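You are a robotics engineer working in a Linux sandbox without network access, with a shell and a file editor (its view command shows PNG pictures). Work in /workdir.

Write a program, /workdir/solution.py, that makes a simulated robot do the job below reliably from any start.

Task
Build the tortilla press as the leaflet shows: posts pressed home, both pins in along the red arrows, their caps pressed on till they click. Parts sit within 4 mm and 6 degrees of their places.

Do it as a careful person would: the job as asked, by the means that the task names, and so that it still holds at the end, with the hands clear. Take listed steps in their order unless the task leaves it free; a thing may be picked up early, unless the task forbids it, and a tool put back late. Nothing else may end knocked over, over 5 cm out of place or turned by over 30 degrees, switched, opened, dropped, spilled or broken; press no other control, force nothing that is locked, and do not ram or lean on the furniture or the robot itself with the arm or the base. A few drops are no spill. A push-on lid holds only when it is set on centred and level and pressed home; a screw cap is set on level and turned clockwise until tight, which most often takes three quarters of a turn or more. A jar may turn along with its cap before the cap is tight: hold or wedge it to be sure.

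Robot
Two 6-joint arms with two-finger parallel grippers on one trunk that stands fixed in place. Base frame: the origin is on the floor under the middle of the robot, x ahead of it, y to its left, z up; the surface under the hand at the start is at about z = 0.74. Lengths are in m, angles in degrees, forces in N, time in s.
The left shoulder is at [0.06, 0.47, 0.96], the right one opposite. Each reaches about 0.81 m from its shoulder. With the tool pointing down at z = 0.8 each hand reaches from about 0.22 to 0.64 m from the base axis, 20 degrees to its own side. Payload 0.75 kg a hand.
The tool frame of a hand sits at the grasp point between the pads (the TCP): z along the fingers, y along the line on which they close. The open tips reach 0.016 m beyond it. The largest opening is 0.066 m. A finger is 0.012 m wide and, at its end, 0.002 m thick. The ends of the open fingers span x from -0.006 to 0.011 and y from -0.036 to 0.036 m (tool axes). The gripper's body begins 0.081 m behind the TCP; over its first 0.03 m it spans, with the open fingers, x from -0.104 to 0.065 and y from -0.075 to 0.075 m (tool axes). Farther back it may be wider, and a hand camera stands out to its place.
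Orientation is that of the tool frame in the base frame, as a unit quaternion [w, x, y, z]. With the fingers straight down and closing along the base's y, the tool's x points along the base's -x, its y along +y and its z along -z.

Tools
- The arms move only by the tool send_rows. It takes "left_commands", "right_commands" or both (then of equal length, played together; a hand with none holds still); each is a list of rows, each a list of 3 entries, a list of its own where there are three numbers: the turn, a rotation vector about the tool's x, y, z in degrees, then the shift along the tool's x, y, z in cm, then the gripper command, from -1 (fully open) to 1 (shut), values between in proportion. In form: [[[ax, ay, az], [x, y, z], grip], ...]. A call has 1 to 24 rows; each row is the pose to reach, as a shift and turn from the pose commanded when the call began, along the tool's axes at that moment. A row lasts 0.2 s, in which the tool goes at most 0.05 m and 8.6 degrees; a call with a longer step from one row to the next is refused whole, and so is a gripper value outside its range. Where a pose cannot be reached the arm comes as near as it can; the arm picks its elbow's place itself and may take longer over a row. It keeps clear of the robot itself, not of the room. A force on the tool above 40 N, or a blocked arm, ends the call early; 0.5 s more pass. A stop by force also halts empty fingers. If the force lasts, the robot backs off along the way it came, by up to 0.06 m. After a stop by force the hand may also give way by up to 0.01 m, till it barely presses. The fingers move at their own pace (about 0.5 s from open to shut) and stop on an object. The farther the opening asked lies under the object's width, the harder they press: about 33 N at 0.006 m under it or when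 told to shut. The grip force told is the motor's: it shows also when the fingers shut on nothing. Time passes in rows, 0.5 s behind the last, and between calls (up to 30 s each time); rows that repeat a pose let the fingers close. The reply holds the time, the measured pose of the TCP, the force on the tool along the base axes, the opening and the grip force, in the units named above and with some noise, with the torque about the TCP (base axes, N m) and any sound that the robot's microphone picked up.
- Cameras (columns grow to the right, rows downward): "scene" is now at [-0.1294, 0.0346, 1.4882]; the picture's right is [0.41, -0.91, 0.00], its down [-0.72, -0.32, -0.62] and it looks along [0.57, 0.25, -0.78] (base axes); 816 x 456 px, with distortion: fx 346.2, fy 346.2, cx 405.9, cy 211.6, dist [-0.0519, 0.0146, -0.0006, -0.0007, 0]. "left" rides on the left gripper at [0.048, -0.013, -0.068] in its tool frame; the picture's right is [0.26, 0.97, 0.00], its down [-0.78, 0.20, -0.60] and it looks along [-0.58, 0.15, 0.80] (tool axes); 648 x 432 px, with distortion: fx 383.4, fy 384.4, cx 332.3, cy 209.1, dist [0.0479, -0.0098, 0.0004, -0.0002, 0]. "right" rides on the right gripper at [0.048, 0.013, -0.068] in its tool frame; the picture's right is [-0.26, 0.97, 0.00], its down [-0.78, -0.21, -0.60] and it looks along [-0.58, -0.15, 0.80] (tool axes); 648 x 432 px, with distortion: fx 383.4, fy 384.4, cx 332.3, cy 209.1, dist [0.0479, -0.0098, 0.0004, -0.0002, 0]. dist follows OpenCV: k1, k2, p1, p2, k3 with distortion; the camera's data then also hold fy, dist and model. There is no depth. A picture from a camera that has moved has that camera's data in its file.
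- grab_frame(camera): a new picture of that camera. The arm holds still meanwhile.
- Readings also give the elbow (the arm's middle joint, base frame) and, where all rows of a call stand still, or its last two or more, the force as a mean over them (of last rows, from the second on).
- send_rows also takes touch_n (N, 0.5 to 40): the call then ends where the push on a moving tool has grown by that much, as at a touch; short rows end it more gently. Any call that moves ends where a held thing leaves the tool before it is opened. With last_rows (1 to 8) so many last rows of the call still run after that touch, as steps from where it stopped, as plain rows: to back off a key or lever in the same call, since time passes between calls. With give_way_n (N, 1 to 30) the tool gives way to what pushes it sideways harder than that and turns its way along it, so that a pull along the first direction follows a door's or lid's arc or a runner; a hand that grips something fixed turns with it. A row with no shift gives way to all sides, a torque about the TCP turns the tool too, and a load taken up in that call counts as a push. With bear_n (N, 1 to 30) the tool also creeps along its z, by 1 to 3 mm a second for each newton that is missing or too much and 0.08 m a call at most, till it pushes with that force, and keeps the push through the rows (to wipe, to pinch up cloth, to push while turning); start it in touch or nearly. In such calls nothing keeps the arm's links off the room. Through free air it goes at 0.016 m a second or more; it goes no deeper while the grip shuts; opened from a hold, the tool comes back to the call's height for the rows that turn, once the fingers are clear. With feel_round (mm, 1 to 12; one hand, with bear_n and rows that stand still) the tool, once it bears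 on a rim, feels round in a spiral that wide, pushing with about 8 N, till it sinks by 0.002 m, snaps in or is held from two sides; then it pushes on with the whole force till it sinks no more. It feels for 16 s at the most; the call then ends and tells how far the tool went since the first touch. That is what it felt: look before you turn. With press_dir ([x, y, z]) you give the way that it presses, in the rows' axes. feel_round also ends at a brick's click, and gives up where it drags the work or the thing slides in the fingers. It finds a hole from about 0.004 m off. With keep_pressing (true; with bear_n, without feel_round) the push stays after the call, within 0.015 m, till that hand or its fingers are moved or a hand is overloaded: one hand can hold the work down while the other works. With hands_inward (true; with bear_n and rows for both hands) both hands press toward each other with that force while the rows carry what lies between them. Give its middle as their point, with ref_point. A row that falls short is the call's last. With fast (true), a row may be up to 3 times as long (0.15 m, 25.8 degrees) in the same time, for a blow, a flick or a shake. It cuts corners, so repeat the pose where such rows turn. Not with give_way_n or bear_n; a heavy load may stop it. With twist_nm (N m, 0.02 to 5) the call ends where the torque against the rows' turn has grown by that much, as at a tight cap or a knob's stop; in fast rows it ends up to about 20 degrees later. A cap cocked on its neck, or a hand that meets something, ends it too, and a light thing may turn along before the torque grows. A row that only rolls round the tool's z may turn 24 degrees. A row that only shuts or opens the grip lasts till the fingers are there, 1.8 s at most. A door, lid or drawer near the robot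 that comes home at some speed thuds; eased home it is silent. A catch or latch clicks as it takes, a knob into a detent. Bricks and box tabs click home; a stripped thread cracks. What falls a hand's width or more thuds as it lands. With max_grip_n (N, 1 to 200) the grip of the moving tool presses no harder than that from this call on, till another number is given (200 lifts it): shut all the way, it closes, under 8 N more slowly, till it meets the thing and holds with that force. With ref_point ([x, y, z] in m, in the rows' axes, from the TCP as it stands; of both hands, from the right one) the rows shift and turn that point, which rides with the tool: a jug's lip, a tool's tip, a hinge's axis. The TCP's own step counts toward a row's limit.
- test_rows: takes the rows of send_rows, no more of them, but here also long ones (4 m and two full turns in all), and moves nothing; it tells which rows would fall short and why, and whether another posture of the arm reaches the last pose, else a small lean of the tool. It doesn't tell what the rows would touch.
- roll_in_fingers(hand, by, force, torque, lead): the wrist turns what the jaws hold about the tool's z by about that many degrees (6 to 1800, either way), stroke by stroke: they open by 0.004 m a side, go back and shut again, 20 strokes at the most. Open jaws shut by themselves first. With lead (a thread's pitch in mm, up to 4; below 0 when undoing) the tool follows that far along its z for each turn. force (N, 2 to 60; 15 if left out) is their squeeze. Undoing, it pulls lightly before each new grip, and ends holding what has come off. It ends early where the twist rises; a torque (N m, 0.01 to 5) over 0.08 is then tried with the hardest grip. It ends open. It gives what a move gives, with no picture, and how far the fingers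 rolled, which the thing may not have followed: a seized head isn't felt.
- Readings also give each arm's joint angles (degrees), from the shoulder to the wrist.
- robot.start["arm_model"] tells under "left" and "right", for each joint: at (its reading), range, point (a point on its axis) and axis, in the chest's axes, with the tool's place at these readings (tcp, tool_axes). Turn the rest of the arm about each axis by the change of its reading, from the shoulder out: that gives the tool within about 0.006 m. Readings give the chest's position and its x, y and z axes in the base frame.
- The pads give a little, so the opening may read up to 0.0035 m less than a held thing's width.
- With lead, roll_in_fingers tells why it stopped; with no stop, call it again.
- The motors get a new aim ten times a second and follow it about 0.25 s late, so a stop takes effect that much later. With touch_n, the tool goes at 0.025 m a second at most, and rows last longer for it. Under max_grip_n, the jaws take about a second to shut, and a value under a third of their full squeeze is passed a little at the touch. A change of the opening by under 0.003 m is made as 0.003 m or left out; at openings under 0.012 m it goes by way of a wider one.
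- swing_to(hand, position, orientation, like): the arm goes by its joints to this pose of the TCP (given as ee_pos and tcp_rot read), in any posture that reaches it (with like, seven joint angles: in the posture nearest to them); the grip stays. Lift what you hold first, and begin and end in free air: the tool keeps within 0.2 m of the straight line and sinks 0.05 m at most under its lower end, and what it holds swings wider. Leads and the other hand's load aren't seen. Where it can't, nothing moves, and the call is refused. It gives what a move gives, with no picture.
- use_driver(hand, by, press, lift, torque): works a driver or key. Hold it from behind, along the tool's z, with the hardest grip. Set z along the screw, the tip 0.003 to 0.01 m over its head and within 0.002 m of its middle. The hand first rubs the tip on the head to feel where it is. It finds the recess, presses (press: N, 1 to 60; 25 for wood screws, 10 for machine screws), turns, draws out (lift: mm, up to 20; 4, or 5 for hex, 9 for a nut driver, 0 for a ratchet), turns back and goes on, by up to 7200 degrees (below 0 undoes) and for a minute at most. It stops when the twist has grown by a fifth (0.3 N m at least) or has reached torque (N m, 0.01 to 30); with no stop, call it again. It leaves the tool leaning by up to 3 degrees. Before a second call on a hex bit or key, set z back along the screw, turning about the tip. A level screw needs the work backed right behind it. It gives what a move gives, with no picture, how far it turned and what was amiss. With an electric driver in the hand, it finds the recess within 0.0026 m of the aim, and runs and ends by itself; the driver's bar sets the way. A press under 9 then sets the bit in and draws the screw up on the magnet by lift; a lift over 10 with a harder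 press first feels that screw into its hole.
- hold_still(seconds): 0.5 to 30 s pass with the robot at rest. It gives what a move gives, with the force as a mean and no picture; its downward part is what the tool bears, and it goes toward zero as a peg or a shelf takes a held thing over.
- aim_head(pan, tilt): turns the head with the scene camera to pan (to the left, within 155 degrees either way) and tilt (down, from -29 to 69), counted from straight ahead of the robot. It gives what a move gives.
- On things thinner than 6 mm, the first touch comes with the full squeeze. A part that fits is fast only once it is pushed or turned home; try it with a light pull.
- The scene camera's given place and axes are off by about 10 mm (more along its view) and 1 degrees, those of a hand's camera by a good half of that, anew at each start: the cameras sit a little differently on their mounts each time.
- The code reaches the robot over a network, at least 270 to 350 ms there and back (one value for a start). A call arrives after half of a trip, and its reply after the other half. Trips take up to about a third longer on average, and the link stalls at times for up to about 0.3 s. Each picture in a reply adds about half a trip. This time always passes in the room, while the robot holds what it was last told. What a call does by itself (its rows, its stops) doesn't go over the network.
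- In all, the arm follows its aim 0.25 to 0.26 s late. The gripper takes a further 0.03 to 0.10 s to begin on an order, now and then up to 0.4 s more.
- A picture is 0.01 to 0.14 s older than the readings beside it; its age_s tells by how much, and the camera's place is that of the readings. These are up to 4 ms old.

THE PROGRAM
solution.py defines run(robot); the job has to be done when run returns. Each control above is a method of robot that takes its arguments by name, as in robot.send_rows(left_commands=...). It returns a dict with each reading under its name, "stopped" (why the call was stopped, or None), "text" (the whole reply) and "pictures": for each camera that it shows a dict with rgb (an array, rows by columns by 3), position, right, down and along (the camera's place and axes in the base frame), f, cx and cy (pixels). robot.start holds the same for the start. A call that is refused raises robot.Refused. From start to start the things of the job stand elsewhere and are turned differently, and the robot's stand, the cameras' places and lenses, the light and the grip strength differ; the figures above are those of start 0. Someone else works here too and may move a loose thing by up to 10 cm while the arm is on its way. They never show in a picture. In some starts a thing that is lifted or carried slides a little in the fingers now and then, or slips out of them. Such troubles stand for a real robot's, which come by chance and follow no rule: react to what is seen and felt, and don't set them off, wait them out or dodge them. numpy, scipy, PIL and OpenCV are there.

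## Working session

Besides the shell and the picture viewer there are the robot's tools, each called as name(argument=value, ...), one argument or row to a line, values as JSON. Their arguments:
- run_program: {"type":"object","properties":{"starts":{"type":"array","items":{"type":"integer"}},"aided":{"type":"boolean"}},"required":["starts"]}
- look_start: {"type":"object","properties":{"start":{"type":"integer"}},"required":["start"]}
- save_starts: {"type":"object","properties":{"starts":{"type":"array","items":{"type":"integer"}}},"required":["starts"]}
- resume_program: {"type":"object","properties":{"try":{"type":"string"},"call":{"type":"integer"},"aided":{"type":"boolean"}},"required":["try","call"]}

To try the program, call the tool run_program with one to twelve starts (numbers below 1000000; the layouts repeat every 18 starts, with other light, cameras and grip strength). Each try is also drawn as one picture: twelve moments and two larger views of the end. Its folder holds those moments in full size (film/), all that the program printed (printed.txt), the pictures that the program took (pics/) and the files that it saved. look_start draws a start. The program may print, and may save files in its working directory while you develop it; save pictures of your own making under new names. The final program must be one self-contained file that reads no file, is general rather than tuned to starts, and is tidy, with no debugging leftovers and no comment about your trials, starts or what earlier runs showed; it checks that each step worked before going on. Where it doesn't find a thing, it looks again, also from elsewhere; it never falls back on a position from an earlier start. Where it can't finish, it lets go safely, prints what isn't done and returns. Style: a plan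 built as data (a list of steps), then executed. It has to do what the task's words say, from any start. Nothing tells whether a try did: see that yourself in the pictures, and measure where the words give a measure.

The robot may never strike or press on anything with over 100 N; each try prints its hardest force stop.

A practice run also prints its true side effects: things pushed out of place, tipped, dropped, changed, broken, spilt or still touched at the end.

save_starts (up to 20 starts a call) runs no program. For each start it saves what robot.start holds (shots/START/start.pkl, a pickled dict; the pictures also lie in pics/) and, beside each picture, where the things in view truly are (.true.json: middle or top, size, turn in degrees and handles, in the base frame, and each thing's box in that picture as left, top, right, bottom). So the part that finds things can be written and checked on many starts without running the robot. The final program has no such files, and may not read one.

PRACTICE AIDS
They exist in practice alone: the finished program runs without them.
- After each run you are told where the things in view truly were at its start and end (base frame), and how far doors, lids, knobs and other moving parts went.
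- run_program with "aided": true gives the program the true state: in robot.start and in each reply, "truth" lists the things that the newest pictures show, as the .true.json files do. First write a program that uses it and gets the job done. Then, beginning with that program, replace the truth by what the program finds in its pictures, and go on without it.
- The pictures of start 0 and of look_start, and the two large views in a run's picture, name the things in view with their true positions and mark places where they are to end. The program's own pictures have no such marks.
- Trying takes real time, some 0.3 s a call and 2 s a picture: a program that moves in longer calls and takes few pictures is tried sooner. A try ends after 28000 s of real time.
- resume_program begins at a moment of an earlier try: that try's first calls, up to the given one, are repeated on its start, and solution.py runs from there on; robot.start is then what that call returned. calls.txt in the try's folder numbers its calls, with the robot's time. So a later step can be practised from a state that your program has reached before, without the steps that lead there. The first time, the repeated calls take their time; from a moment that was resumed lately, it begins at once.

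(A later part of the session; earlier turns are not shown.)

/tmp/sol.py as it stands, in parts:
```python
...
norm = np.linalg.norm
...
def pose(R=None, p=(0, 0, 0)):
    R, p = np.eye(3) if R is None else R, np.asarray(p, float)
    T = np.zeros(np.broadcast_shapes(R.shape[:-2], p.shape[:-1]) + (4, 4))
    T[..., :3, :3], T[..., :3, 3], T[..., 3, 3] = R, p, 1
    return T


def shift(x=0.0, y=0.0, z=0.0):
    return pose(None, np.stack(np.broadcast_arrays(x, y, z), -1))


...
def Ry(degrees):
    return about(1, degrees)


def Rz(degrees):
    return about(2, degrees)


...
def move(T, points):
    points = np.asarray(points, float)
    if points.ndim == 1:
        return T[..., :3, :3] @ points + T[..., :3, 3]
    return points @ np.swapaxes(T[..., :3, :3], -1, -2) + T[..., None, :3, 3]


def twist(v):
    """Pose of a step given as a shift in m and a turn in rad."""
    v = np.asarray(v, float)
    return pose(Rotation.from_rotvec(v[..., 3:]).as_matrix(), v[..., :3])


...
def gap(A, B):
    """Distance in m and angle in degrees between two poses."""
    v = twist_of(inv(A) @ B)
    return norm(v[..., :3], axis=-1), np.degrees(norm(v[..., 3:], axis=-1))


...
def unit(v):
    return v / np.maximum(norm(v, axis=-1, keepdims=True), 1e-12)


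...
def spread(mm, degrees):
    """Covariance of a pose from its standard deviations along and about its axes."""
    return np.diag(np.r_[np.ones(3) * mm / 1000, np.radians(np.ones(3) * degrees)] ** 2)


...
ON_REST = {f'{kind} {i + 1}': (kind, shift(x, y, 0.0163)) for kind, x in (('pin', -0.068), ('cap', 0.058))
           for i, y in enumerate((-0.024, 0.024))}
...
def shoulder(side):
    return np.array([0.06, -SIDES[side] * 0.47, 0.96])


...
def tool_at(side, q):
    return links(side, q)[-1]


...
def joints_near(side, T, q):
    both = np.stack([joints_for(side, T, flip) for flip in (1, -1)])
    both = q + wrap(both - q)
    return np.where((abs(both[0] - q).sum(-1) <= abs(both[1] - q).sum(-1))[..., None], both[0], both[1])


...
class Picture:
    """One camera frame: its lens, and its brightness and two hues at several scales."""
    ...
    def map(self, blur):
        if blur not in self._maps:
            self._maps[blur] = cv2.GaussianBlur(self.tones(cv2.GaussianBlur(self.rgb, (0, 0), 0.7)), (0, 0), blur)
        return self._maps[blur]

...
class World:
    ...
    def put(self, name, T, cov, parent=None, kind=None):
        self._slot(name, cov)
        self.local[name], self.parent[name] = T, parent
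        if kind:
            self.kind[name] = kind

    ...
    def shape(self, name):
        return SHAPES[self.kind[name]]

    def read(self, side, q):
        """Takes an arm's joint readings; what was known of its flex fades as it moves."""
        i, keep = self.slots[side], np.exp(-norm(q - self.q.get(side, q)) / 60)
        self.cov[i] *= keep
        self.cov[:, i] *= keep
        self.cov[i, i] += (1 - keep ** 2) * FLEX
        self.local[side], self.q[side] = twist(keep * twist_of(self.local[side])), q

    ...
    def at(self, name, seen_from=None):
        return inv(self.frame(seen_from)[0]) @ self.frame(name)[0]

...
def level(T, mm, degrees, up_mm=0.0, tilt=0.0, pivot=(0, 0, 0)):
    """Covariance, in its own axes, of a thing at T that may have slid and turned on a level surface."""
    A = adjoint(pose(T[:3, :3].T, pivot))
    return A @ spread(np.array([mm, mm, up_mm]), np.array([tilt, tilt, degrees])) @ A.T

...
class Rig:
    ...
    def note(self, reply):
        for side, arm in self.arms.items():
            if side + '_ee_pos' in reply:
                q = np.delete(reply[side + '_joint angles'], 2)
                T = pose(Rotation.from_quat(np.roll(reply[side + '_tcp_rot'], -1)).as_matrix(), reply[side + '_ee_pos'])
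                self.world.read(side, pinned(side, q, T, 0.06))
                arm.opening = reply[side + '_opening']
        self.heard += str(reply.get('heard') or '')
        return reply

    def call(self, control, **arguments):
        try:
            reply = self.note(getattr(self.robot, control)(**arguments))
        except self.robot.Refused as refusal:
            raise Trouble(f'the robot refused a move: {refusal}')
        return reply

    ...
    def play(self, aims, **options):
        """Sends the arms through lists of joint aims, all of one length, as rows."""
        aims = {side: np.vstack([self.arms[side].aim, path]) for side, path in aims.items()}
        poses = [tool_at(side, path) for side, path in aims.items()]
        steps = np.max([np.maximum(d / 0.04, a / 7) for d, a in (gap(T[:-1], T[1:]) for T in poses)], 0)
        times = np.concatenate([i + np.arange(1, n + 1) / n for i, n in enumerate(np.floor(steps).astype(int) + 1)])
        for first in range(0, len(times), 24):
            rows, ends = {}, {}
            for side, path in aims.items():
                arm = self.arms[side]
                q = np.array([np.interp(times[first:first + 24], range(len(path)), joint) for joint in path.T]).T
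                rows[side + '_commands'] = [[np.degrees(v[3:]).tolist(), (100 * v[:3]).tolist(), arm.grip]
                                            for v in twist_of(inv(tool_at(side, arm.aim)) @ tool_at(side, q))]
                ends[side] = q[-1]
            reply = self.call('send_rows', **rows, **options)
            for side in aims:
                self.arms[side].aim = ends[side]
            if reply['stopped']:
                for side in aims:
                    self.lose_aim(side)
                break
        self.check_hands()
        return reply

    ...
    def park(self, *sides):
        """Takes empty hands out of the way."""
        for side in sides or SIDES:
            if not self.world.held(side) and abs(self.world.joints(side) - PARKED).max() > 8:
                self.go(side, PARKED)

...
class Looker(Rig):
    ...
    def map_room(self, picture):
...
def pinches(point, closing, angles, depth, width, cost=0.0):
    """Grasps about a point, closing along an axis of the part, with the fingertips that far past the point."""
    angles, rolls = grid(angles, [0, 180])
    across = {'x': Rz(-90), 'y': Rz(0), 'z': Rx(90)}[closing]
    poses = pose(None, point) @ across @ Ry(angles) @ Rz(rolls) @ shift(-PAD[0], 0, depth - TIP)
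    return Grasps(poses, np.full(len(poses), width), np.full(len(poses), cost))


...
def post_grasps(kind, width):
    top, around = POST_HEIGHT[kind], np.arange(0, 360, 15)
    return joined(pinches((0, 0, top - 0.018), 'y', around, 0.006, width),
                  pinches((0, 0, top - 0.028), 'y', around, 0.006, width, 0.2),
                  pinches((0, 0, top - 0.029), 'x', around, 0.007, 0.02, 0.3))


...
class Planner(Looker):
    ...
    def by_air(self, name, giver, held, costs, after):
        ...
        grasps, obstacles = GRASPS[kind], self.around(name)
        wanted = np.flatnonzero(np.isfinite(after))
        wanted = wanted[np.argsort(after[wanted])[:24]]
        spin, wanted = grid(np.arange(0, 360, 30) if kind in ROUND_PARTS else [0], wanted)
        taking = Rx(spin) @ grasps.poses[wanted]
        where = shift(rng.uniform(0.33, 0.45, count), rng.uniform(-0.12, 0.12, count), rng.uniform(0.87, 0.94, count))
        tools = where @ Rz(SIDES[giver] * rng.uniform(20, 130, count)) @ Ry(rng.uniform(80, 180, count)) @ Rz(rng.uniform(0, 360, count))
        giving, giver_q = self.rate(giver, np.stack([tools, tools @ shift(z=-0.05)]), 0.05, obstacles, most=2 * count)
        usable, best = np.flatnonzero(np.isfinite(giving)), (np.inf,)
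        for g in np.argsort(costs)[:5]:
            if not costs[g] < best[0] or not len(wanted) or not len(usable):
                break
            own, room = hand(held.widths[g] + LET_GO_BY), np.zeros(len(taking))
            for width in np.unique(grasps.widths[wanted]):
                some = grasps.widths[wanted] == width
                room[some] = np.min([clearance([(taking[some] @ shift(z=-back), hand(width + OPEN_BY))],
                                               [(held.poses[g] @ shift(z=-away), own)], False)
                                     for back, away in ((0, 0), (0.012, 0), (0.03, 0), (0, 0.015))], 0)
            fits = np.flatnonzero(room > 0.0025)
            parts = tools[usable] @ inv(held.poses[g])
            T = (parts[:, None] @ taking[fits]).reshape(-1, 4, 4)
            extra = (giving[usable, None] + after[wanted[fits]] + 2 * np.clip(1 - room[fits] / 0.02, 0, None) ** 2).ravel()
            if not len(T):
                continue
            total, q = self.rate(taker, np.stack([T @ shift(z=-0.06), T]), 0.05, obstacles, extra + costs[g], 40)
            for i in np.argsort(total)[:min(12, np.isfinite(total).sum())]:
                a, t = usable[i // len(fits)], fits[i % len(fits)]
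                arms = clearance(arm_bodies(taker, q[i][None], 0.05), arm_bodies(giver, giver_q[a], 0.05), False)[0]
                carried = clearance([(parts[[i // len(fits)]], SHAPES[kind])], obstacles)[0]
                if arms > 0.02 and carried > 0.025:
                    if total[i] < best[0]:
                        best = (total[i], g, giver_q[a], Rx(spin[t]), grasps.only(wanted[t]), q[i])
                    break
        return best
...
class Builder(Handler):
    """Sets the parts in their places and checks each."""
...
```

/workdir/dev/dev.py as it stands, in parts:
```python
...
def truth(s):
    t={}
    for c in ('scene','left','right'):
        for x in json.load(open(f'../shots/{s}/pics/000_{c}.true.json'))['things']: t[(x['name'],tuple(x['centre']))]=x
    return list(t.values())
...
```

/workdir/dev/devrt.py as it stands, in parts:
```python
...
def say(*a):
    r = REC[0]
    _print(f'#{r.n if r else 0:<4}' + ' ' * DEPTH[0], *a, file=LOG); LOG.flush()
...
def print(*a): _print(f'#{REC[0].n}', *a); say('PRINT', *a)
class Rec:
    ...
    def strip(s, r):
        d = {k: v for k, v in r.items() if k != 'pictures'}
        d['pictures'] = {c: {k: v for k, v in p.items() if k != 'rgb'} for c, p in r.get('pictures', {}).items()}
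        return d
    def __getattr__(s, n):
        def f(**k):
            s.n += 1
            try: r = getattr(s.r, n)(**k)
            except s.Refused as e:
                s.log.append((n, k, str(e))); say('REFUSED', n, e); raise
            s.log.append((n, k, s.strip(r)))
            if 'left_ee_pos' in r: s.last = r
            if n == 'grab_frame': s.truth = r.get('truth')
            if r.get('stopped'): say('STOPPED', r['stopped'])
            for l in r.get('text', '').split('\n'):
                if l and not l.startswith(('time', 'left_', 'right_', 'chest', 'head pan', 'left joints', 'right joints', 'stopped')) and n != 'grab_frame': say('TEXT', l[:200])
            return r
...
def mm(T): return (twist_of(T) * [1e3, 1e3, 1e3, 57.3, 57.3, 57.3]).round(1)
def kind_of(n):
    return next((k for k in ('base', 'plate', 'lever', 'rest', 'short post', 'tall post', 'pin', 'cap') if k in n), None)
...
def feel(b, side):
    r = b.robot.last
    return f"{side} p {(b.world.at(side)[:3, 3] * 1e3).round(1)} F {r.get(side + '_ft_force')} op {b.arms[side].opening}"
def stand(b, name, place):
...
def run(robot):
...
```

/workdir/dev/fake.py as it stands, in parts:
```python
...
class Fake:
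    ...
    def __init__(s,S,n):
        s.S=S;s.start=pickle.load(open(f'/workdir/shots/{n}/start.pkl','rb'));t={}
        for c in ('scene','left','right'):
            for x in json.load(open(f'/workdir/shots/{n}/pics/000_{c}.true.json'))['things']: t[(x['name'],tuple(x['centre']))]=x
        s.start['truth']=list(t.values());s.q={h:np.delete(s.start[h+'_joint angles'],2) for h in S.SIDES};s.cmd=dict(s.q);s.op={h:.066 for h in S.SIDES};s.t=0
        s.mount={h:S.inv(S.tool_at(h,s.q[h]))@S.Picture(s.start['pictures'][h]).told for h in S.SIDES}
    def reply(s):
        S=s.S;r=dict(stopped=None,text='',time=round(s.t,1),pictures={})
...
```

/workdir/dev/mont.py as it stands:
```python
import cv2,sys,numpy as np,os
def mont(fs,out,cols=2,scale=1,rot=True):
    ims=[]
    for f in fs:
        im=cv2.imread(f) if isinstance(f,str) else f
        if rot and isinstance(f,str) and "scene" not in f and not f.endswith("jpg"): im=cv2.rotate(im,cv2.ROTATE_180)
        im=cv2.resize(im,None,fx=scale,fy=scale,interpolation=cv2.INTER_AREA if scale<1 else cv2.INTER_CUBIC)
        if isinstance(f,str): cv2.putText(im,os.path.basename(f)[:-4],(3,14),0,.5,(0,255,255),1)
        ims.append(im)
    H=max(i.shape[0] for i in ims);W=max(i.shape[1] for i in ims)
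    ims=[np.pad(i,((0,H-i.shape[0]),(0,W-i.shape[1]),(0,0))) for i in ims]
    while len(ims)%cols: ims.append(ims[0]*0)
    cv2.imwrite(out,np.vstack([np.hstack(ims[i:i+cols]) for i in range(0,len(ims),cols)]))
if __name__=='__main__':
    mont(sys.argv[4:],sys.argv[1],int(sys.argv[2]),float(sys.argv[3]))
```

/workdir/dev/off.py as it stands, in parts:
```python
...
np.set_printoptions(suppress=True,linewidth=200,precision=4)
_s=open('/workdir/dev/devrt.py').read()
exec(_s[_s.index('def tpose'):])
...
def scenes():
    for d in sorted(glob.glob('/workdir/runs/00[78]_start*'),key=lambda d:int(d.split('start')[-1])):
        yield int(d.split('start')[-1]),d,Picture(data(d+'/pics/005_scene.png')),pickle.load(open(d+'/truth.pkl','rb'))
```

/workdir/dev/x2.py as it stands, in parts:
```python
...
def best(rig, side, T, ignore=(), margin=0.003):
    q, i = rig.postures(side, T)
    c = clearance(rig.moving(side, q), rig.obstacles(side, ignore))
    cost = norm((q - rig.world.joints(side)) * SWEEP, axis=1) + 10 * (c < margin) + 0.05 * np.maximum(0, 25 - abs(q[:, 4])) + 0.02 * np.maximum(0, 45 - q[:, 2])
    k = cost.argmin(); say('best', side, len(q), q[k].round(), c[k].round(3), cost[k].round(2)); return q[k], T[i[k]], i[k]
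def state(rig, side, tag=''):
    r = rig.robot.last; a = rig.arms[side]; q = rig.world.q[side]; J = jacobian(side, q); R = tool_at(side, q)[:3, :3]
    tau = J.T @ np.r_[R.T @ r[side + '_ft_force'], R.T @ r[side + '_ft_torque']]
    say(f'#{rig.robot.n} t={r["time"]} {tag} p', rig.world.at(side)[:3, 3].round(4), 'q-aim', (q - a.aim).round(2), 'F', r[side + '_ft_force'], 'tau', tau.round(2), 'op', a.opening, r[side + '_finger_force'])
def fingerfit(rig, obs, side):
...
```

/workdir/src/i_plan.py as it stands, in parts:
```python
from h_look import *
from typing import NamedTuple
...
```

View /workdir/runs/009_start23/film.png

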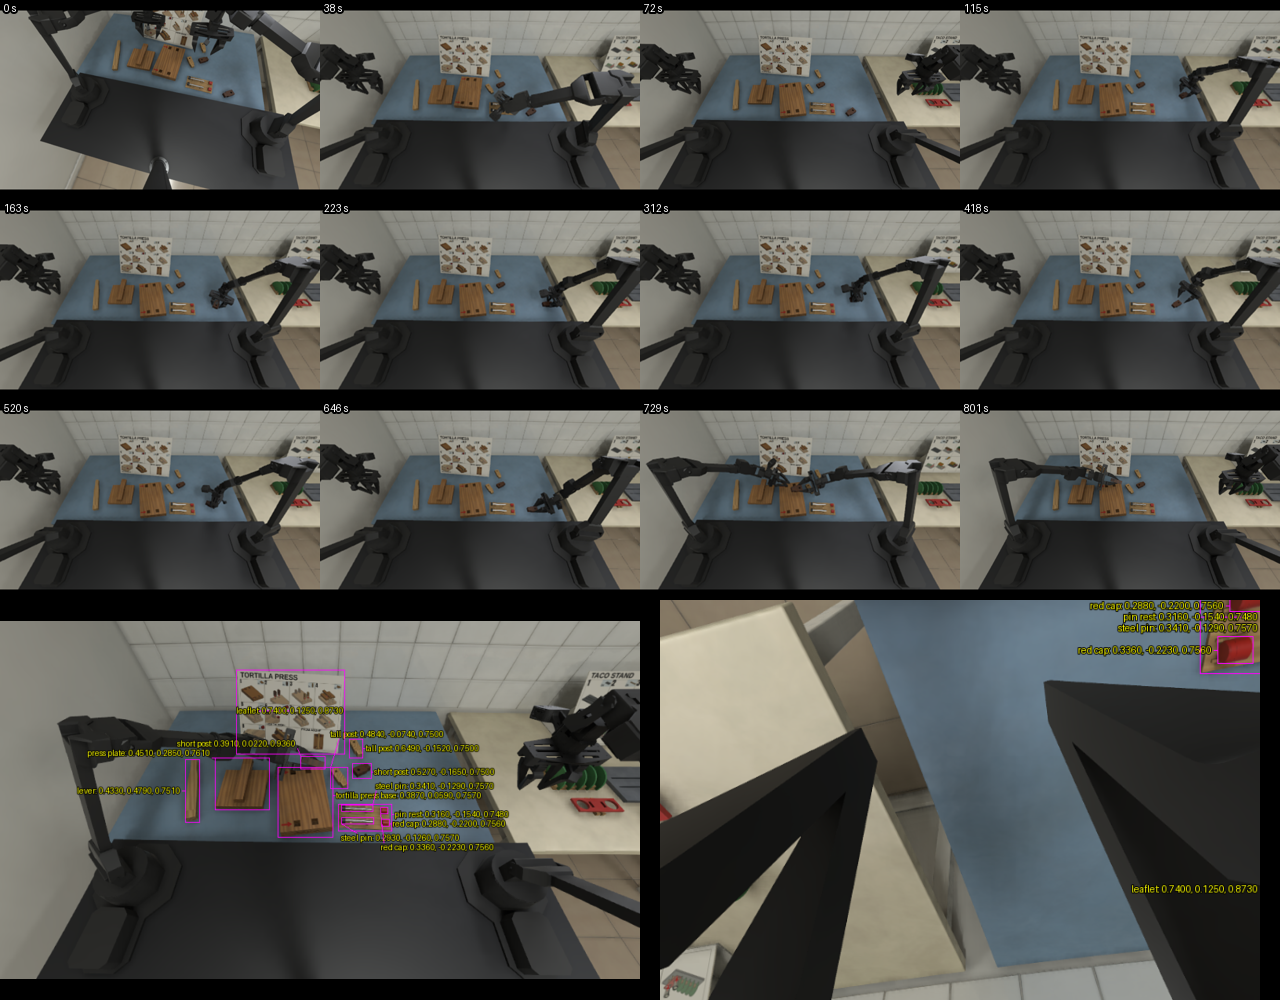

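```bash
cd /workdir/runs/009_start23 && awk -F'[# ]' '$2>=428' log.txt | cut -c1-190 | head -120; python3 - <<'EOF'
import pickle
L=pickle.load(open('log.pkl','rb'))
for i,l in enumerate(L):
    if isinstance(l[2],str): print(i,l); print([ (k,v) for k,v in L[i-1][2].items() if 'joint' in k or 'pos' in k],[ (k,v) for k,v in L[i-2][2].items() if 'joint' in k or 'pos' in k])
EOF
ls -la --time-style=full-iso | head -8; ls pics | wc -l; ls -la --time-style=full-iso pics | sed -n '4,6p;$p'
```

```text
#428       > confirm left short post 2
#429        left  short post 2: True seen 197 sh 0.98 su 0 [ 0.1 -0.  -0.8  0.  -0.2 -0. ] err [5.3 0.4 1.1]
#430       < settle 0.85 
#431      < hold left p [361.4  23.2 919.4] F [0.3, 0.3, 0.1] op 0.0188 off [-0.8 -0.  -0.4 -0.  -0.  -0. ] 
#434      left  short post 2: True seen 170 sh 0.95 su 1 [ 0.2  0.1 -0.9 -0.1  0.1 -0.3] err [ 4.6 -0.   0.7]
#434     < placings left short post 2 inf n 0 
#434     < by_table inf 
#434     < by_air inf 
#434     < transfers inf 
#434     < by_table inf 
#434     < by_air 0.7608 
#434     < transfers 4.261 
#434     > pass_over left short post 2 [  29.   23.  101.   73.   57. -123.] [0. 0. 0. 0. 0. 0.] G[ -7.  -0.  38. 178.   0.  24.] [ 38.  41.  94. 117.  65. -59.]
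#434      < route right 1 [  0. -40. 122.   0.  98.   0.] 
#435      < route left 1 [  29.   23.  101.   73.   57. -123.] 
#438      left  short post 2: True seen 174 sh 0.92 su 0 [-0.  -0.   0.   0.1 -0.   0. ] err [ 7.  -0.2  0.4]
#438      > close_on right short post 2 G[ -7.  -0.  38. 178.   0.  24.] [ 38.  41.  94. 117.  65. -59.]
#439       < route right 1 [ 38.  41.  94. 117.  65. -59.] 
#440       > confirm right short post 2
#441        right short post 2: True seen 128 sh 0.99 su 6 [ 2.1 -0.8  2.3  0.3 -0.  -0.1] err [ 5.3  0.2 -0.3]
#442       > confirm right short post 2
#443        right short post 2: True seen 140 sh 0.98 su 3 [ 0.2 -0.5  0.8  0.3 -0.   0.2] err [4.9 0.2 0.2]
#444       < settle 0.82 
#445      < hold right p [405.8  69.5 933. ] F [0.2, 1.2, -0.2] op 0.0352 off [-0.4 -0.  -0.5 -0.  -0.   0. ] 
#448      right short post 2: True seen 140 sh 0.99 su 1 [-0.1  0.2 -0.6 -0.2 -0.2  0.5] err [ 4.8  0.2 -0.1]
#448     < placings right short post 2 inf n 0 
#448     < by_table inf 
#448     < by_air inf 
#448     < transfers inf 
#448     < by_table inf 
#448     < by_air 0.8288 
#448     < transfers 4.329 
#448     > pass_over right short post 2 [ 52.  38. 103. -33. -60.  11.] [0. 0. 0. 0. 0. 0.] G[-0. -5. 10.  0.  0. 90.] [ 23.  17. 116.  86.  66. -50.]
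#448      < route left 1 [  0. -40. 122.   0.  98.   0.] 
#449      < route right 2 [ 52.  38. 103. -33. -60.  11.] 
#450      REFUSED swing_to it found no way there; nothing moved
#450  PRINT first short post: the robot refused a move: it found no way there; nothing moved
#450  > recover
#450  > begin short post[-29. 112.  34.]
#450   > take_stock
#451    scene base: True seen 139 sh 0.94 su 0 [-0.   0.   0.   0.1 -0.   0. ] err [4.7 0.1 0.2]
#451    scene plate: True seen 107 sh 0.84 su 0 [-0. -0.  0.  0.  0.  0.] err [5.9 0.4 0.1]
#451    scene lever: True seen 76 sh 0.96 su 0 [-0.  0. -0. -0.  0.  0.] err [6.8 1.7 0. ]
#451    scene rest: True seen 70 sh 0.90 su 0 [-0.1  0.   0.  -0.  -0.  -0. ] err [ 4.6 -0.7  0.2]
#451    scene pin 1: True seen 31 sh 0.75 su 0 [ 0.   0.   0.   0.  -0.   0.1] err [ 5.3 -1.9 -0.4]
#451    scene pin 2: True seen 30 sh 0.71 su 0 [ 0.   0.1  0.  -0.  -0.   0. ] err [ 5.4 -1.2 -0.3]
#451    scene cap 1: unseen
#451    scene cap 2: unseen
#451    scene tall post 1: unseen
#451    scene tall post 2: unseen
#451    scene short post 1: unseen
#451   > centre_base 9
#451   > offer (short post 1 short post 2) short post[-29. 112.  34.] (left right)
#451    > bring (short post 1 short post 2) short post[-29. 112.  34.] (left right)
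#451     < placings left short post 1 0.2 n 48 
#451     < placings right short post 1 inf n 0 
#451     < placings right short post 2 inf n 0 
#451     < by_table inf 
#451     < by_air inf 
#451     < transfers inf 
#451     < by_table inf 
#451     < by_air 0.9489 
#451     < transfers 4.449 
#451     > pass_over right short post 2 [  39.   38.  102.  123.   66. -101.] [0. 0. 0. 0. 0. 0.] G[ -0.   7.  12.  12.  12. -89.] [ 31.  20. 109. -89. -53.  10.]
#451      < route right 1 [  39.   38.  102.  123.   66. -101.] 
#454      right short post 2: True seen 140 sh 1.00 su 0 [ 0.  -0.  -0.   0.1 -0.  -0. ] err [ 5.3 -0.7 -0.1]
#454      > close_on left short post 2 G[ -0.   7.  12.  12.  12. -89.] [ 31.  20. 109. -89. -53.  10.]
#455       < route left 1 [ 31.  20. 109. -89. -53.  10.] 
#456       > confirm left short post 2
#457        left  short post 2: True seen 117 sh 0.97 su 4 [ 1.7  0.   0.   0.8  0.1 -0.1] err [ 5.7 -0.3  0.5]
#458       > confirm left short post 2
#459        left  short post 2: True seen 235 sh 0.98 su 11 [ 0.3  0.3  0.2 -1.3 -0.  -0. ] err [ 6.2 -0.4  0.5]
#462       < settle 0.98 
#463      < hold left p [390.4  23.9 941.2] F [-0.5, 0.2, -0.5] op 0.0192 off [ 0.9  0.  -0.1  0.  -0.   0. ] 
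#466      left  short post 2: True seen 167 sh 0.93 su 1 [ 0.1 -0.4 -0.5  0.  -0.1 -0.4] err [ 6.  -0.7  0.7]
#466     < placings left short post 2 inf n 0 
#466     < by_table inf 
#466     < by_air inf 
#466     < transfers inf 
#466     < by_table inf 
#466     < by_air 0.8168 
#466     < transfers 4.317 
#466     > pass_over left short post 2 [  50.   45.   93.  147.   62. -148.] [0. 0. 0. 0. 0. 0.] G[  -2.   -0.   41. -178.   -0.   24.] [ 23.  11. 119.  84.  55. -28.]
#466      < route right 1 [  0. -40. 122.   0.  98.   0.] 
#467      < route left 2 [  50.   45.   93.  147.   62. -148.] 
#468      REFUSED swing_to it found no way there; nothing moved
#468  PRINT first short post: the robot refused a move: it found no way there; nothing moved
#468  PRINT Not done: first short post, second short post, first tall post, second tall post, plate, plate pin, plate cap, lever, lever pin, lever cap, clear the hands
#468  END 800.7 cpu=67
450 ('swing_to', {'hand': 'right', 'position': [0.4937318008153878, -0.014776517296226477, 0.89792144616972], 'like': [45.625622959351226, 33.31328862683094, 0.0, 89.89769851169763, 48.12780014864357, 3.210597680292078, -32.18906215510349], 'orientation': [0.38486192380442275, -0.237137287218631, 0.8560584747818553, 0.2506214164238776]}, 'it found no way there; nothing moved')
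[('left_ee_pos', [0.2064, 0.4658, 1.0717]), ('left_joint angles', [-0.6, -39.4, 0.0, 121.5, 1.6, 99.8, -1.2]), ('right_ee_pos', [0.3992, 0.0705, 0.9356]), ('right_joint angles', [44.2, 45.6, 0.0, 83.5, 118.0, 58.7, -53.8]), ('chest position', [-0.0001, -0.0, 0.9598])] []
468 ('swing_to', {'hand': 'left', 'position': [0.4316607698451034, 0.043823467845490904, 0.9189922687191675], 'like': [43.84888417845227, 22.60171208875415, 0.0, 99.71360543162825, 51.71433665863105, 18.542992381186675, -82.90896880857905], 'orientation': [0.37408397065866983, 0.6042530516458162, 0.6866958108031549, -0.15293232456992112]}, 'it found no way there; nothing moved')
[('left_ee_pos', [0.4057, 0.0285, 0.9418]), ('left_joint angles', [37.3, 26.5, 0.0, 101.8, -83.3, -45.6, 9.4]), ('right_ee_pos', [0.2099, -0.4687, 1.0718]), ('right_joint angles', [0.7, -39.6, 0.0, 121.5, -0.2, 98.6, 1.1]), ('chest position', [-0.0001, -0.0, 0.9598])] []
total 10996
drwxr-xr-x  4 agent agent    4096 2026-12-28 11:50:03.342814564 +0000 .
drwxr-xr-x 31 agent agent    4096 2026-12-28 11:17:40.518732619 +0000 ..
-rw-r--r--  1 agent agent   10153 1970-01-01 00:00:00.000000000 +0000 calls.txt
drwxr-xr-x  2 agent agent    4096 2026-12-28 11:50:03.278814562 +0000 film
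-rw-r--r--  1 agent agent 1180841 1970-01-01 00:00:00.000000000 +0000 film.png
-rw-r--r--  1 agent agent 1650293 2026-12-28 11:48:58.754811840 +0000 log.pkl
-rw-r--r--  1 agent agent   62281 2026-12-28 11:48:58.758811840 +0000 log.txt
274
-rw-r--r-- 1 agent agent    275 1970-01-01 00:00:00.000000000 +0000 000_left.json
-rw-r--r-- 1 agent agent 342968 1970-01-01 00:00:00.000000000 +0000 000_left.png
-rw-r--r-- 1 agent agent    280 1970-01-01 00:00:00.000000000 +0000 000_right.json
-rw-r--r-- 1 agent agent 329494 1970-01-01 00:00:00.000000000 +0000 515_left.png
```

```bash
cd /workdir && cat > dev/dry.py <<'EOF'
# dry run: ideal arms, ideal sight; tests the planning on the layouts
import pickle,json,numpy as np,sys,os,glob,types,subprocess,cv2
def load(tag):
    os.makedirs(f'/tmp/dry/{tag}',exist_ok=True);os.chdir(f'/tmp/dry/{tag}')
    src=''.join(l for f in sorted(glob.glob('/workdir/src/[a-z]_*.py')) for l in open(f) if not (l.startswith('from ') and l.rstrip().endswith('import *')))
    src+='\n'+open('/workdir/dev/devrt.py').read();open('sol.py','w').write(src)
    sys.path.insert(0,os.getcwd());import sol;return sol
class Refused(Exception): pass
def tpose(S,x):
    n=x['name'];c=np.array(x['centre']);y=x['yaw'];pose,Rz,Ry,shift=S.pose,S.Rz,S.Ry,S.shift
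    if 'base' in n or 'rest' in n: return pose(None,[c[0],c[1],.74])@Rz(y)
    if 'plate' in n: return pose(None,[c[0],c[1],.74])@Rz(y)@shift(y=-.021)
    if 'lever' in n: return pose(None,[c[0],c[1],.74])@Rz(y)@shift(y=-.1275)
    if 'post' in n: return pose(None,[c[0],c[1],.75])@Rz(y)@Ry(-90)@shift(z=-(x['size'][2]/2-.02))
class Fake:
    Refused=Refused
    def __init__(s,S,n):
        s.S=S;s.start=pickle.load(open(f'/workdir/shots/{n}/start.pkl','rb'))
        s.q={h:np.delete(s.start[h+'_joint angles'],2) for h in S.SIDES};s.op={h:.066 for h in S.SIDES};s.t=0;s.block={h:0 for h in S.SIDES}
    def reply(s):
        S=s.S;r=dict(stopped=None,text='',time=round(s.t,1),pictures={})
        for h in S.SIDES:
            T=S.tool_at(h,s.q[h]);r.update({h+'_ee_pos':T[:3,3],h+'_tcp_rot':np.roll(S.Rotation.from_matrix(T[:3,:3]).as_quat(),1),h+'_joint angles':np.insert(s.q[h],2,0),h+'_opening':round(s.op[h],4),h+'_finger_force':0,h+'_ft_force':[0,0,0],h+'_ft_torque':[0,0,0]})
        return r
    def send_rows(s,**k):
        S=s.S
        for h in S.SIDES:
            T=S.tool_at(h,s.q[h]);rows=k.get(h+'_commands',[]);assert len(rows)<=24;L=T
            for a,p,g in rows:
                P=T@S.twist(np.r_[np.array(p)/100,np.radians(a)]);d,e=S.gap(L,P);L=P;assert d<=.05 and e<=8.6,(d,e)
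                c=S.joints_near(h,P,s.q[h]);assert np.isfinite(c).all()
                if ((c<S.LOWEST-1)|(c>S.HIGHEST+1)).any(): S.say('LIMIT',h,c.round())
                s.q[h]=c;o=(1-g)/2*.066
                if o>s.block[h]+.002: s.block[h]=0
                s.op[h]=max(o,s.block[h]);s.t+=.2
        s.t+=.85;return s.reply()
    def swing_to(s,hand,position,orientation,like): s.q[hand]=np.delete(like,2);s.t+=2.5;return s.reply()
    def hold_still(s,seconds): s.t+=seconds;return s.reply()
    def aim_head(s,pan,tilt): s.t+=1;return s.reply()
    def grab_frame(s,camera): s.t+=.6;s.pics+=1;return dict(pictures={},text='')
    pics=0
def setup(S,n):
    fake=Fake(S,n%18);B=S.Builder;S.lag=lambda *a,**k:np.zeros(6)
    d=glob.glob(f'/workdir/runs/00[78]_start{n%18+18}')[0]
    def snap(self,camera):
        self.call('grab_frame',camera=camera);return types.SimpleNamespace(camera=camera+' camera',fits={})
    def spot(self,p,name): p.fits[name]=types.SimpleNamespace(share=1,seen=100);return True
    def survey(self):
        self.park();w=self.world
        dd=json.load(open(d+'/pics/005_scene.json'));dd['rgb']=cv2.imread(d+'/pics/005_scene.png')[:,:,::-1].copy();p=S.Picture(dd);w.head=p.told;self.map_room(p)
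        things={(x['name'],tuple(x['centre'])):x for x in pickle.load(open(d+'/truth.pkl','rb'))}
        if n%18==3: things[('short post',0)]=dict(name='short post',centre=[.245,-.33,.75],size=[0,0,.068],yaw=20)
        count={}
        for x in things.values():
            k=S.kind_of(x['name'])
            if k and k not in('pin','cap'):
                count[k]=count.get(k,0)+1;T=tpose(S,x);w.put(k+(f' {count[k]}' if 'post' in k else ''),T,S.level(T,1,1),None,k)
        for name,(k,T) in S.ON_REST.items(): w.put(name,T,S.spread(1,1),'rest',k)
        miss=[k for k in S.KIT if k not in w.kind]
        if miss: S.print('missing',miss)
    close=B.close_on
    def close_on(self,side,name,grasp,*a,**k):
        grip=self.set_grip
        def g(sd,o,**k):
            if o==0: fake.block[sd]=grasp.widths[0]-.001
            return grip(sd,o,**k)
        self.set_grip=g
        try: return close(self,side,name,grasp,*a,**k)
        finally: del self.set_grip
    push=B.push
    def push_(self,loads): self.heard+='snap click';return push(self,loads)
    B.snap,B.spot,B.survey,B.close_on,B.push=snap,spot,survey,close_on,push_
    S.keep=lambda b,i:pickle.dump((i,0,{k:v for k,v in b.__dict__.items() if k!='robot'}),open(f'dry{i:02d}.pkl','wb'))
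    return fake
def reload(n,i):
    S=load(f'{n}x');fake=setup(S,n);_,_,d=pickle.load(open(f'/tmp/dry/{n}/dry{i:02d}.pkl','rb'))
    b=S.Builder.__new__(S.Builder);b.__dict__.update(d);b.robot=S.Rec(fake);fake.q=dict(b.world.q);return S,b
if __name__=='__main__':
    if len(sys.argv)>2 or sys.argv[1]=='all':
        from concurrent.futures import ThreadPoolExecutor
        def job(n): print(subprocess.run([sys.executable,__file__,str(n)],capture_output=True,text=True,env=dict(os.environ,OMP_NUM_THREADS='1',OPENBLAS_NUM_THREADS='1')).stdout.strip(),flush=True)
        list(ThreadPoolExecutor(2).map(job,range(18) if sys.argv[1]=='all' else sys.argv[1:]))
    else:
        n=int(sys.argv[1]);S=load(n);fake=setup(S,n);S.TRIES=2;out=[];S._print=lambda *a,**k:print(*a,**k) if k else out.append(' '.join(map(str,a)))
        S.run(fake);t=open('log.txt').read();b=S.REC[0].b
        print(n,f't={fake.t:.0f} calls={S.REC[0].n} pics={fake.pics}',t.split()[-1],'base',S.mm(b.world.at('base'))[[0,1,5]].round(),*[f'{k}={t.count(v)}' for k,v in dict(slide='close_on left base',slide_r='close_on right base',down='> set_down',air='> pass_over',drag='> draw_in',blind='take_view False',limit='LIMIT').items() if t.count(v)],'|',' | '.join(o[:110] if not 'Traceback' in o and 'File' not in o else o for o in out))
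EOF
python3 - <<'EOF'
p='/workdir/src/i_plan.py';s=open(p).read()
s=s.replace("""                  pinches((0, 0, top - 0.028), 'y', around, 0.006, width, 0.2),
""","""                  pinches((0, 0, top - 0.028), 'y', around, 0.006, width, 0.2),
                  pinches((0, 0, 0.008), 'y', np.r_[0:121:15, 240:360:15], 0.006, width, 0.2),
""")
s=s.replace("""        usable, best = np.flatnonzero(np.isfinite(giving)), (np.inf,)
        for g in np.argsort(costs)[:5]:
            if not costs[g] < best[0] or not len(wanted) or not len(usable):
                break
""","""        usable, best, rated = np.flatnonzero(np.isfinite(giving)), (np.inf,), 0
        for g in np.argsort(costs)[:40]:
            if not costs[g] < best[0] or not len(wanted) or not len(usable) or rated > 7:
                break
""")
s=s.replace("""            if not len(T):
                continue
""","""            if not len(T):
                continue
            rated += 1
""")
open(p,'w').write(s)
EOF
time python3 dev/dry.py 5 2
```

```text
5 t=5 calls=2 pics=0 cpu=1 base [450.  79. -96.] | #2 missing ['rest'] | ame)) for name in world.kind
               ~~~~~~~~^^^^^^
  File "/tmp/dry/5/sol.py", line 883, in at
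    return inv(self.frame(seen_from)[0]) @ self.frame(name)[0]
                                           ~~~~~~~~~~^^^^^^
  File "/tmp/dry/5/sol.py", line 877, in frame
    T, J = self.frame(self.parent[name])
           ~~~~~~~~~~^^^^^^^^^^^^^^^^^^^
  File "/tmp/dry/5/sol.py", line 877, in frame
    T, J = self.frame(self.parent[name])
                      ~~~~~~~~~~~^^^^^^
KeyError: 'rest'
2 t=714 calls=444 pics=144 cpu=29 base [388.  36. -86.] slide=1 air=3 | #444 The press is built.
real	0m29.522s
user	0m29.761s
sys	0m1.060s
```

```bash
cd /workdir && python3 - <<'EOF'
p='/workdir/dev/dry.py';s=open(p).read()
s=s.replace("""        if n%18==3: things[('short post',0)]=dict(name='short post',centre=[.245,-.33,.75],size=[0,0,.068],yaw=20)
""","""        for c in ('scene','left','right'):
            for x in json.load(open(f'/workdir/shots/{n%18}/pics/000_{c}.true.json'))['things']:
                same=[y for y in things.values() if y['name']==x['name']]
                if len(same)<1+('post' in x['name']) and all(np.linalg.norm(np.subtract(y['centre'],x['centre']))>.01 for y in same): things[(x['name'],tuple(x['centre']))]=x
""")
open(p,'w').write(s)
EOF
time python3 dev/dry.py all
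```

```text
1 t=655 calls=411 pics=138 cpu=21 base [380. -44. -81.] slide_r=1 air=1 | #411 The press is built.
0 t=836 calls=512 pics=160 cpu=37 base [387.  23.  92.] slide=1 down=2 air=2 drag=4 | #512 The press is built.
3 t=120 calls=74 pics=24 cpu=8 base [389. -10.  89.] slide_r=1 down=1 drag=2 | #73 second short post: there is no way to pick up the short post | #74 second short post: there is no way to pick up the short post | #74 Not done: second short post, first tall post, second tall post, plate, plate pin, plate cap, lever, lever
2 t=714 calls=444 pics=144 cpu=29 base [388.  36. -86.] slide=1 air=3 | #444 The press is built.
4 t=729 calls=453 pics=149 cpu=34 base [375. -62. -93.] slide_r=1 down=1 air=2 | #453 The press is built.
5 t=778 calls=483 pics=154 cpu=31 base [390.  60. -83.] slide=1 down=2 air=3 | #483 The press is built.
6 t=761 calls=472 pics=154 cpu=32 base [381.  34. -91.] slide=1 down=2 air=2 | #472 The press is built.
7 t=764 calls=475 pics=156 cpu=30 base [383. -28. -98.] slide_r=1 down=2 air=2 | #475 The press is built.
8 t=789 calls=486 pics=155 cpu=32 base [407. -50. -99.] slide_r=1 down=1 air=2 drag=3 | #486 The press is built.
9 t=722 calls=451 pics=151 cpu=36 base [390. -29.  83.] slide_r=1 down=1 air=2 | #451 The press is built.
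10 t=788 calls=491 pics=163 cpu=30 base [437. -37. -99.] slide_r=1 down=3 air=2 | #491 The press is built.
11 t=754 calls=465 pics=149 cpu=32 base [421.  23. -88.] slide=1 down=1 air=3 | #465 The press is built.
12 t=737 calls=454 pics=145 cpu=31 base [411.  21. -91.] down=1 air=3 | #454 The press is built.
13 t=694 calls=430 pics=140 cpu=27 base [387. -24. -88.] slide_r=1 air=2 | #430 The press is built.
14 t=456 calls=273 pics=63 cpu=16 base [378.  58. -93.] slide=2 air=1 drag=19 | #181 second short post: there is no way to get a good hold of the short post | #273 second short post: there is no way to get a good hold of the short post | #273 Not done: second short post, first tall post, second tall post, plate, plate pin, plate cap, lever, lever
15 t=782 calls=484 pics=155 cpu=34 base [387.  48.  98.] slide=1 down=1 air=4 | #484 The press is built.
16 t=822 calls=510 pics=164 cpu=33 base [387.  91.  84.] slide=3 down=2 air=2 | #510 The press is built.
17 t=781 calls=480 pics=155 cpu=34 base [391. -50. -97.] slide_r=2 down=1 air=2 | #480 The press is built.
real	4m41.837s
user	8m47.992s
sys	0m8.776s
```

```bash
cd /workdir && cat > /tmp/t1.py <<'EOF'
import sys;sys.path.insert(0,'/workdir/src')
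from c_arms import *
import pickle,glob
np.set_printoptions(suppress=True,linewidth=200,precision=3)
rows=[]
for f in glob.glob('/workdir/runs/*/log.pkl'):
    L=pickle.load(open(f,'rb'));last=None
    for l in L:
        if l[0]=='swing_to' and last and 'like' in l[1]:
            h=l[1]['hand'];a=np.delete(last[h+'_joint angles'],2);b=np.delete(l[1]['like'],2)
            q=np.linspace(a,b,40);T=tool_at(h,q);p=T[:,:3,3];d=unit(p[-1]-p[0]);s=np.clip((p-p[0])@d,0,norm(p[-1]-p[0]))
            dev=norm(p-p[0]-s[:,None]*d,axis=1).max();sink=min(p[0,2],p[-1,2])-p[:,2].min()
            ref=isinstance(l[2],str)
            e=0 if ref else abs(np.delete(l[2][h+'_joint angles'],2)-b).max()
            rows.append((ref,dev,sink,abs(b[4]),e,a[4]*b[4]<0,norm(p[-1]-p[0]),*a,*b))
        if isinstance(l[2],dict) and 'left_joint angles' in l[2]: last=l[2]
R=np.array(rows);print(len(R));print(R[R[:,0]>0].round(2));ok=R[R[:,0]==0]
print(ok[np.argsort(ok[:,3])[:8],:7]);print(ok[np.argsort(-ok[:,1])[:5],:7]);print(ok[np.argsort(-ok[:,2])[:5],:7]);print(ok[np.argsort(-ok[:,4])[:5]].round(1))
EOF
python3 /tmp/t1.py; grep -v -E "scene|^#[0-9]+ +(left|right) " /tmp/dry/3/log.txt | cut -c1-150 | tail -42
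```

```text
484
[[  1.     0.06   0.04   3.21   0.     0.     0.13  44.2   45.6   83.5  118.    58.7  -53.8   45.63  33.31  89.9   48.13   3.21 -32.19]
 [  1.     0.09   0.    18.54   0.     1.     0.04  37.3   26.5  101.8  -83.3  -45.6    9.4   43.85  22.6   99.71  51.71  18.54 -82.91]
 [  1.     0.02   0.    58.86   0.     0.     0.41  15.   -18.2  124.4    2.6   75.1   17.9   42.    34.57  90.7   76.86  58.86 -14.13]
 [  1.     0.02   0.     1.75   0.     0.     0.24   7.2   46.5   69.8   35.7   56.3   94.7   39.57  18.12 109.38   4.13   1.75  51.17]]
[[ 0.     0.006  0.     2.49   3.272  0.     0.131]
 [ 0.     0.02   0.     5.363  6.944  1.     0.133]
 [ 0.     0.096  0.     5.758  1.798  0.     0.576]
 [ 0.     0.029  0.     6.861  2.685  0.     0.272]
 [ 0.     0.089  0.    11.118  0.707  0.     0.586]
 [ 0.     0.138  0.    12.241  0.847  0.     0.628]
 [ 0.     0.019  0.008 12.697  1.098  0.     0.192]
 [ 0.     0.025  0.    13.521  1.196  0.     0.188]]
[[ 0.     0.253  0.    51.008  0.808  1.     0.443]
 [ 0.     0.225  0.    99.209  0.846  1.     0.338]
 [ 0.     0.215  0.    99.038  0.996  1.     0.383]
 [ 0.     0.188  0.    98.851  0.802  1.     0.379]
 [ 0.     0.149  0.    97.948  0.896  0.     0.522]]
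[[ 0.     0.045  0.043 30.772  2.5    0.     0.106]
 [ 0.     0.045  0.036 71.546  3.004  0.     0.058]
 [ 0.     0.049  0.033 61.792  0.655  0.     0.115]
 [ 0.     0.037  0.032 18.657  0.857  1.     0.153]
 [ 0.     0.044  0.029 70.213  0.862  0.     0.083]]
[[   0.     0.     0.     5.4    6.9    1.     0.1   43.3   16.4  114.2   75.6   35.5    3.9   55.5    8.   110.4   30.5   -5.4   59.3]
 [   0.     0.     0.    54.3    3.3    0.     0.    49.8   53.1   44.4   23.    59.6   72.    49.6   49.9   47.2   19.7   54.3   85.9]
 [   0.     0.     0.    70.1    3.3    0.     0.1   56.2   57.6   32.5    1.6   79.6   49.7   41.8   46.9   58.4   32.3   70.1   -7. ]
 [   0.     0.     0.     2.5    3.3    0.     0.1   70.6    6.7  119.4  -18.4   33.8  -10.7   60.6   17.7  111.7  -53.3    2.5  134.7]
 [   0.     0.     0.    96.5    3.2    0.     0.2   68.4   53.3   43.2  -21.3   95.3 -156.1   39.9   47.3   42.2    1.2   96.5  -86.1]]
#64    > let_go right base
#65     < push [0. 0. 0.] right p [277.6  15.8 813. ] F [0, 0, 0] op 0.035 
#65     > back_off right 0.045
#70    < inspect out -0.0 aside 0.0 deg 0.0 [ 0. -0. -0.  0. -0.  0.] 
#70   ======== 3 second short post  t=112.4 cpu=5
#70   > begin short post[-29. 112.  34.]
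#70    > take_stock
#70     < route left 1 [  0. -40. 122.   0.  98.   0.] 
#71     < route right 1 [  0. -40. 122.   0.  98.   0.] 
#73    > centre_base 9
#73    > offer (short post 1) short post[-29. 112.  34.] (left right)
#73     > bring (short post 1) short post[-29. 112.  34.] (left right)
#73      < placings left short post 1 0.2 n 38 
#73      < placings right short post 1 0.2 n 48 
#73      > pick_for (short post 1) {left right}
#73       < picks left short post 1 inf n 0 
#73       < picks right short post 1 inf n 0 
#73       > draw_in short post 1
#73       < by_table inf 
#73       < by_air inf 
#73       < by_air inf 
#73       < transfers inf 
#73   PRINT second short post: there is no way to pick up the short post
#73   > recover
#73   > begin short post[-29. 112.  34.]
#73    > take_stock
#74    > centre_base 9
#74    > offer (short post 1) short post[-29. 112.  34.] (left right)
#74     > bring (short post 1) short post[-29. 112.  34.] (left right)
#74      < placings left short post 1 0.2 n 38 
#74      < placings right short post 1 0.2 n 48 
#74      > pick_for (short post 1) {left right}
#74       < picks left short post 1 inf n 0 
#74       < picks right short post 1 inf n 0 
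#74       > draw_in short post 1
#74       < by_table inf 
#74       < by_air inf 
#74       < by_air inf 
#74       < transfers inf 
#74   PRINT second short post: there is no way to pick up the short post
#74   PRINT Not done: second short post, first tall post, second tall post, plate, plate pin, plate cap, lever, lever pin, lever cap, clear the hands
#74   END 118.6 cpu=8
```

```bash
cd /workdir && cat > dev/top.py <<'EOF'
import numpy as np,cv2
def top(S,b,f='/tmp/top.png',extra=()):
    im=np.full((700,1200,3),255,np.uint8);px=lambda p:np.rint(np.c_[600-p[:,1]*1000,850-p[:,0]*1000]).astype(np.int32)
    (x0,y0),(x1,y1)=b.table;cv2.polylines(im,[px(np.array([[x0,y0],[x1,y0],[x1,y1],[x0,y1]]))],True,(255,200,150),1)
    for T,sh in b.fixtures[:2]+[(b.world.at(n),b.world.shape(n)) for n in b.world.kind]+list(extra):
        for c in sh.corners+sh.marks: cv2.polylines(im,[cv2.convexHull(px(S.move(T,c)))],True,(0,0,0),1)
    for n in b.world.kind: cv2.putText(im,n,tuple(px(b.world.at(n)[None,:3,3])[0]),0,.4,(0,0,255))
    for s in S.SIDES:
        for r in (500,600,700): cv2.circle(im,tuple(px(S.shoulder(s)[None])[0]),r,(200,200,200),1)
    if f: cv2.imwrite(f,im)
    return im
EOF
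cat > /tmp/t2.py <<'EOF'
import sys;sys.path.insert(0,'/workdir/dev')
from dry import *;from top import top
n,i=map(int,sys.argv[1:3]);S,b=reload(n,i);top(S,b,f'/tmp/top{n}.png');print({k:S.mm(b.world.at(k)) for k in b.world.kind if 'post' in k},b.table)
EOF
python3 /tmp/t2.py 3 3; python3 /tmp/t2.py 14 3; python3 dev/mont.py /tmp/m.png 1 0.8 /tmp/top3.png /tmp/top14.png; grep -v -E "scene|^#[0-9]+ +(left|right) " /tmp/dry/14/log.txt | awk -F'[# ]' '$2>=88' | cut -c1-150 | head -32
```

```text
{'short post 1': array([218. ,   8. , 750. , -66.3, -71.1, -66.3]), 'short post 2': array([277.8,  21.9, 774. ,  -0. ,  -0. , -91.4]), 'tall post 1': array([ 282.8, -134.3,  750. ,   14.1,  -89.2,   14.1]), 'tall post 2': array([ 495.4, -160.1,  750. ,   73.7,  -66.3,   73.7])} [[ 0.208 -0.661]
 [ 0.834  0.602]]
{'short post 1': array([491.5,  81.5, 774. ,  -0. ,  -0. , -92.9]), 'short post 2': array([337., -58., 750.,  -0., -90.,  -0.]), 'tall post 1': array([ 507.6, -220.1,  750. ,  -14.9,  -89.1,  -14.9]), 'tall post 2': array([ 405.4, -104.3,  750. , -122.1,  -10.7, -122.1])} [[ 0.235 -0.559]
 [ 0.864  0.707]]
#88    < inspect out 0.0 aside 0.0 deg 0.0 [-0.  0.  0. -0. -0.  0.] 
#88   ======== 3 second short post  t=143.5 cpu=4
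#88   > begin short post[ 29. 112.  34.]
#88    > take_stock
#88     < route left 1 [  0. -40. 122.   0.  98.   0.] 
#89     < route right 1 [  0. -40. 122.   0.  98.   0.] 
#91    > centre_base 9
#91    > offer (short post 2) short post[ 29. 112.  34.] (left right)
#91     > bring (short post 2) short post[ 29. 112.  34.] (left right)
#91      < placings left short post 2 0.4 n 40 
#91      < placings right short post 2 0.5 n 26 
#91      > pick_for (short post 2) {left right}
#91       < picks left short post 2 inf n 0 
#91       < picks right short post 2 inf n 0 
#91       > draw_in short post 2
#92        < route right 1 [ 55.  28. 102.  14.  32. -34.] 
#93        > confirm right short post 2
#96        < settle 0.00 
#101     > pick_for (short post 2) {left right}
#101      < picks left short post 2 inf n 0 
#101      < picks right short post 2 inf n 0 
#101      > draw_in short post 2
#102       < route right 1 [ 57.  31.  96. -13.  35.  32.] 
#103       > confirm right short post 2
#106       < settle 0.00 
#111     > pick_for (short post 2) {left right}
#111      < picks left short post 2 inf n 0 
#111      < picks right short post 2 inf n 0 
#111      > draw_in short post 2
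#112       < route right 1 [ 55.  28. 102.  14.  32. -34.] 
#113       > confirm right short post 2
#116       < settle 0.00 
```

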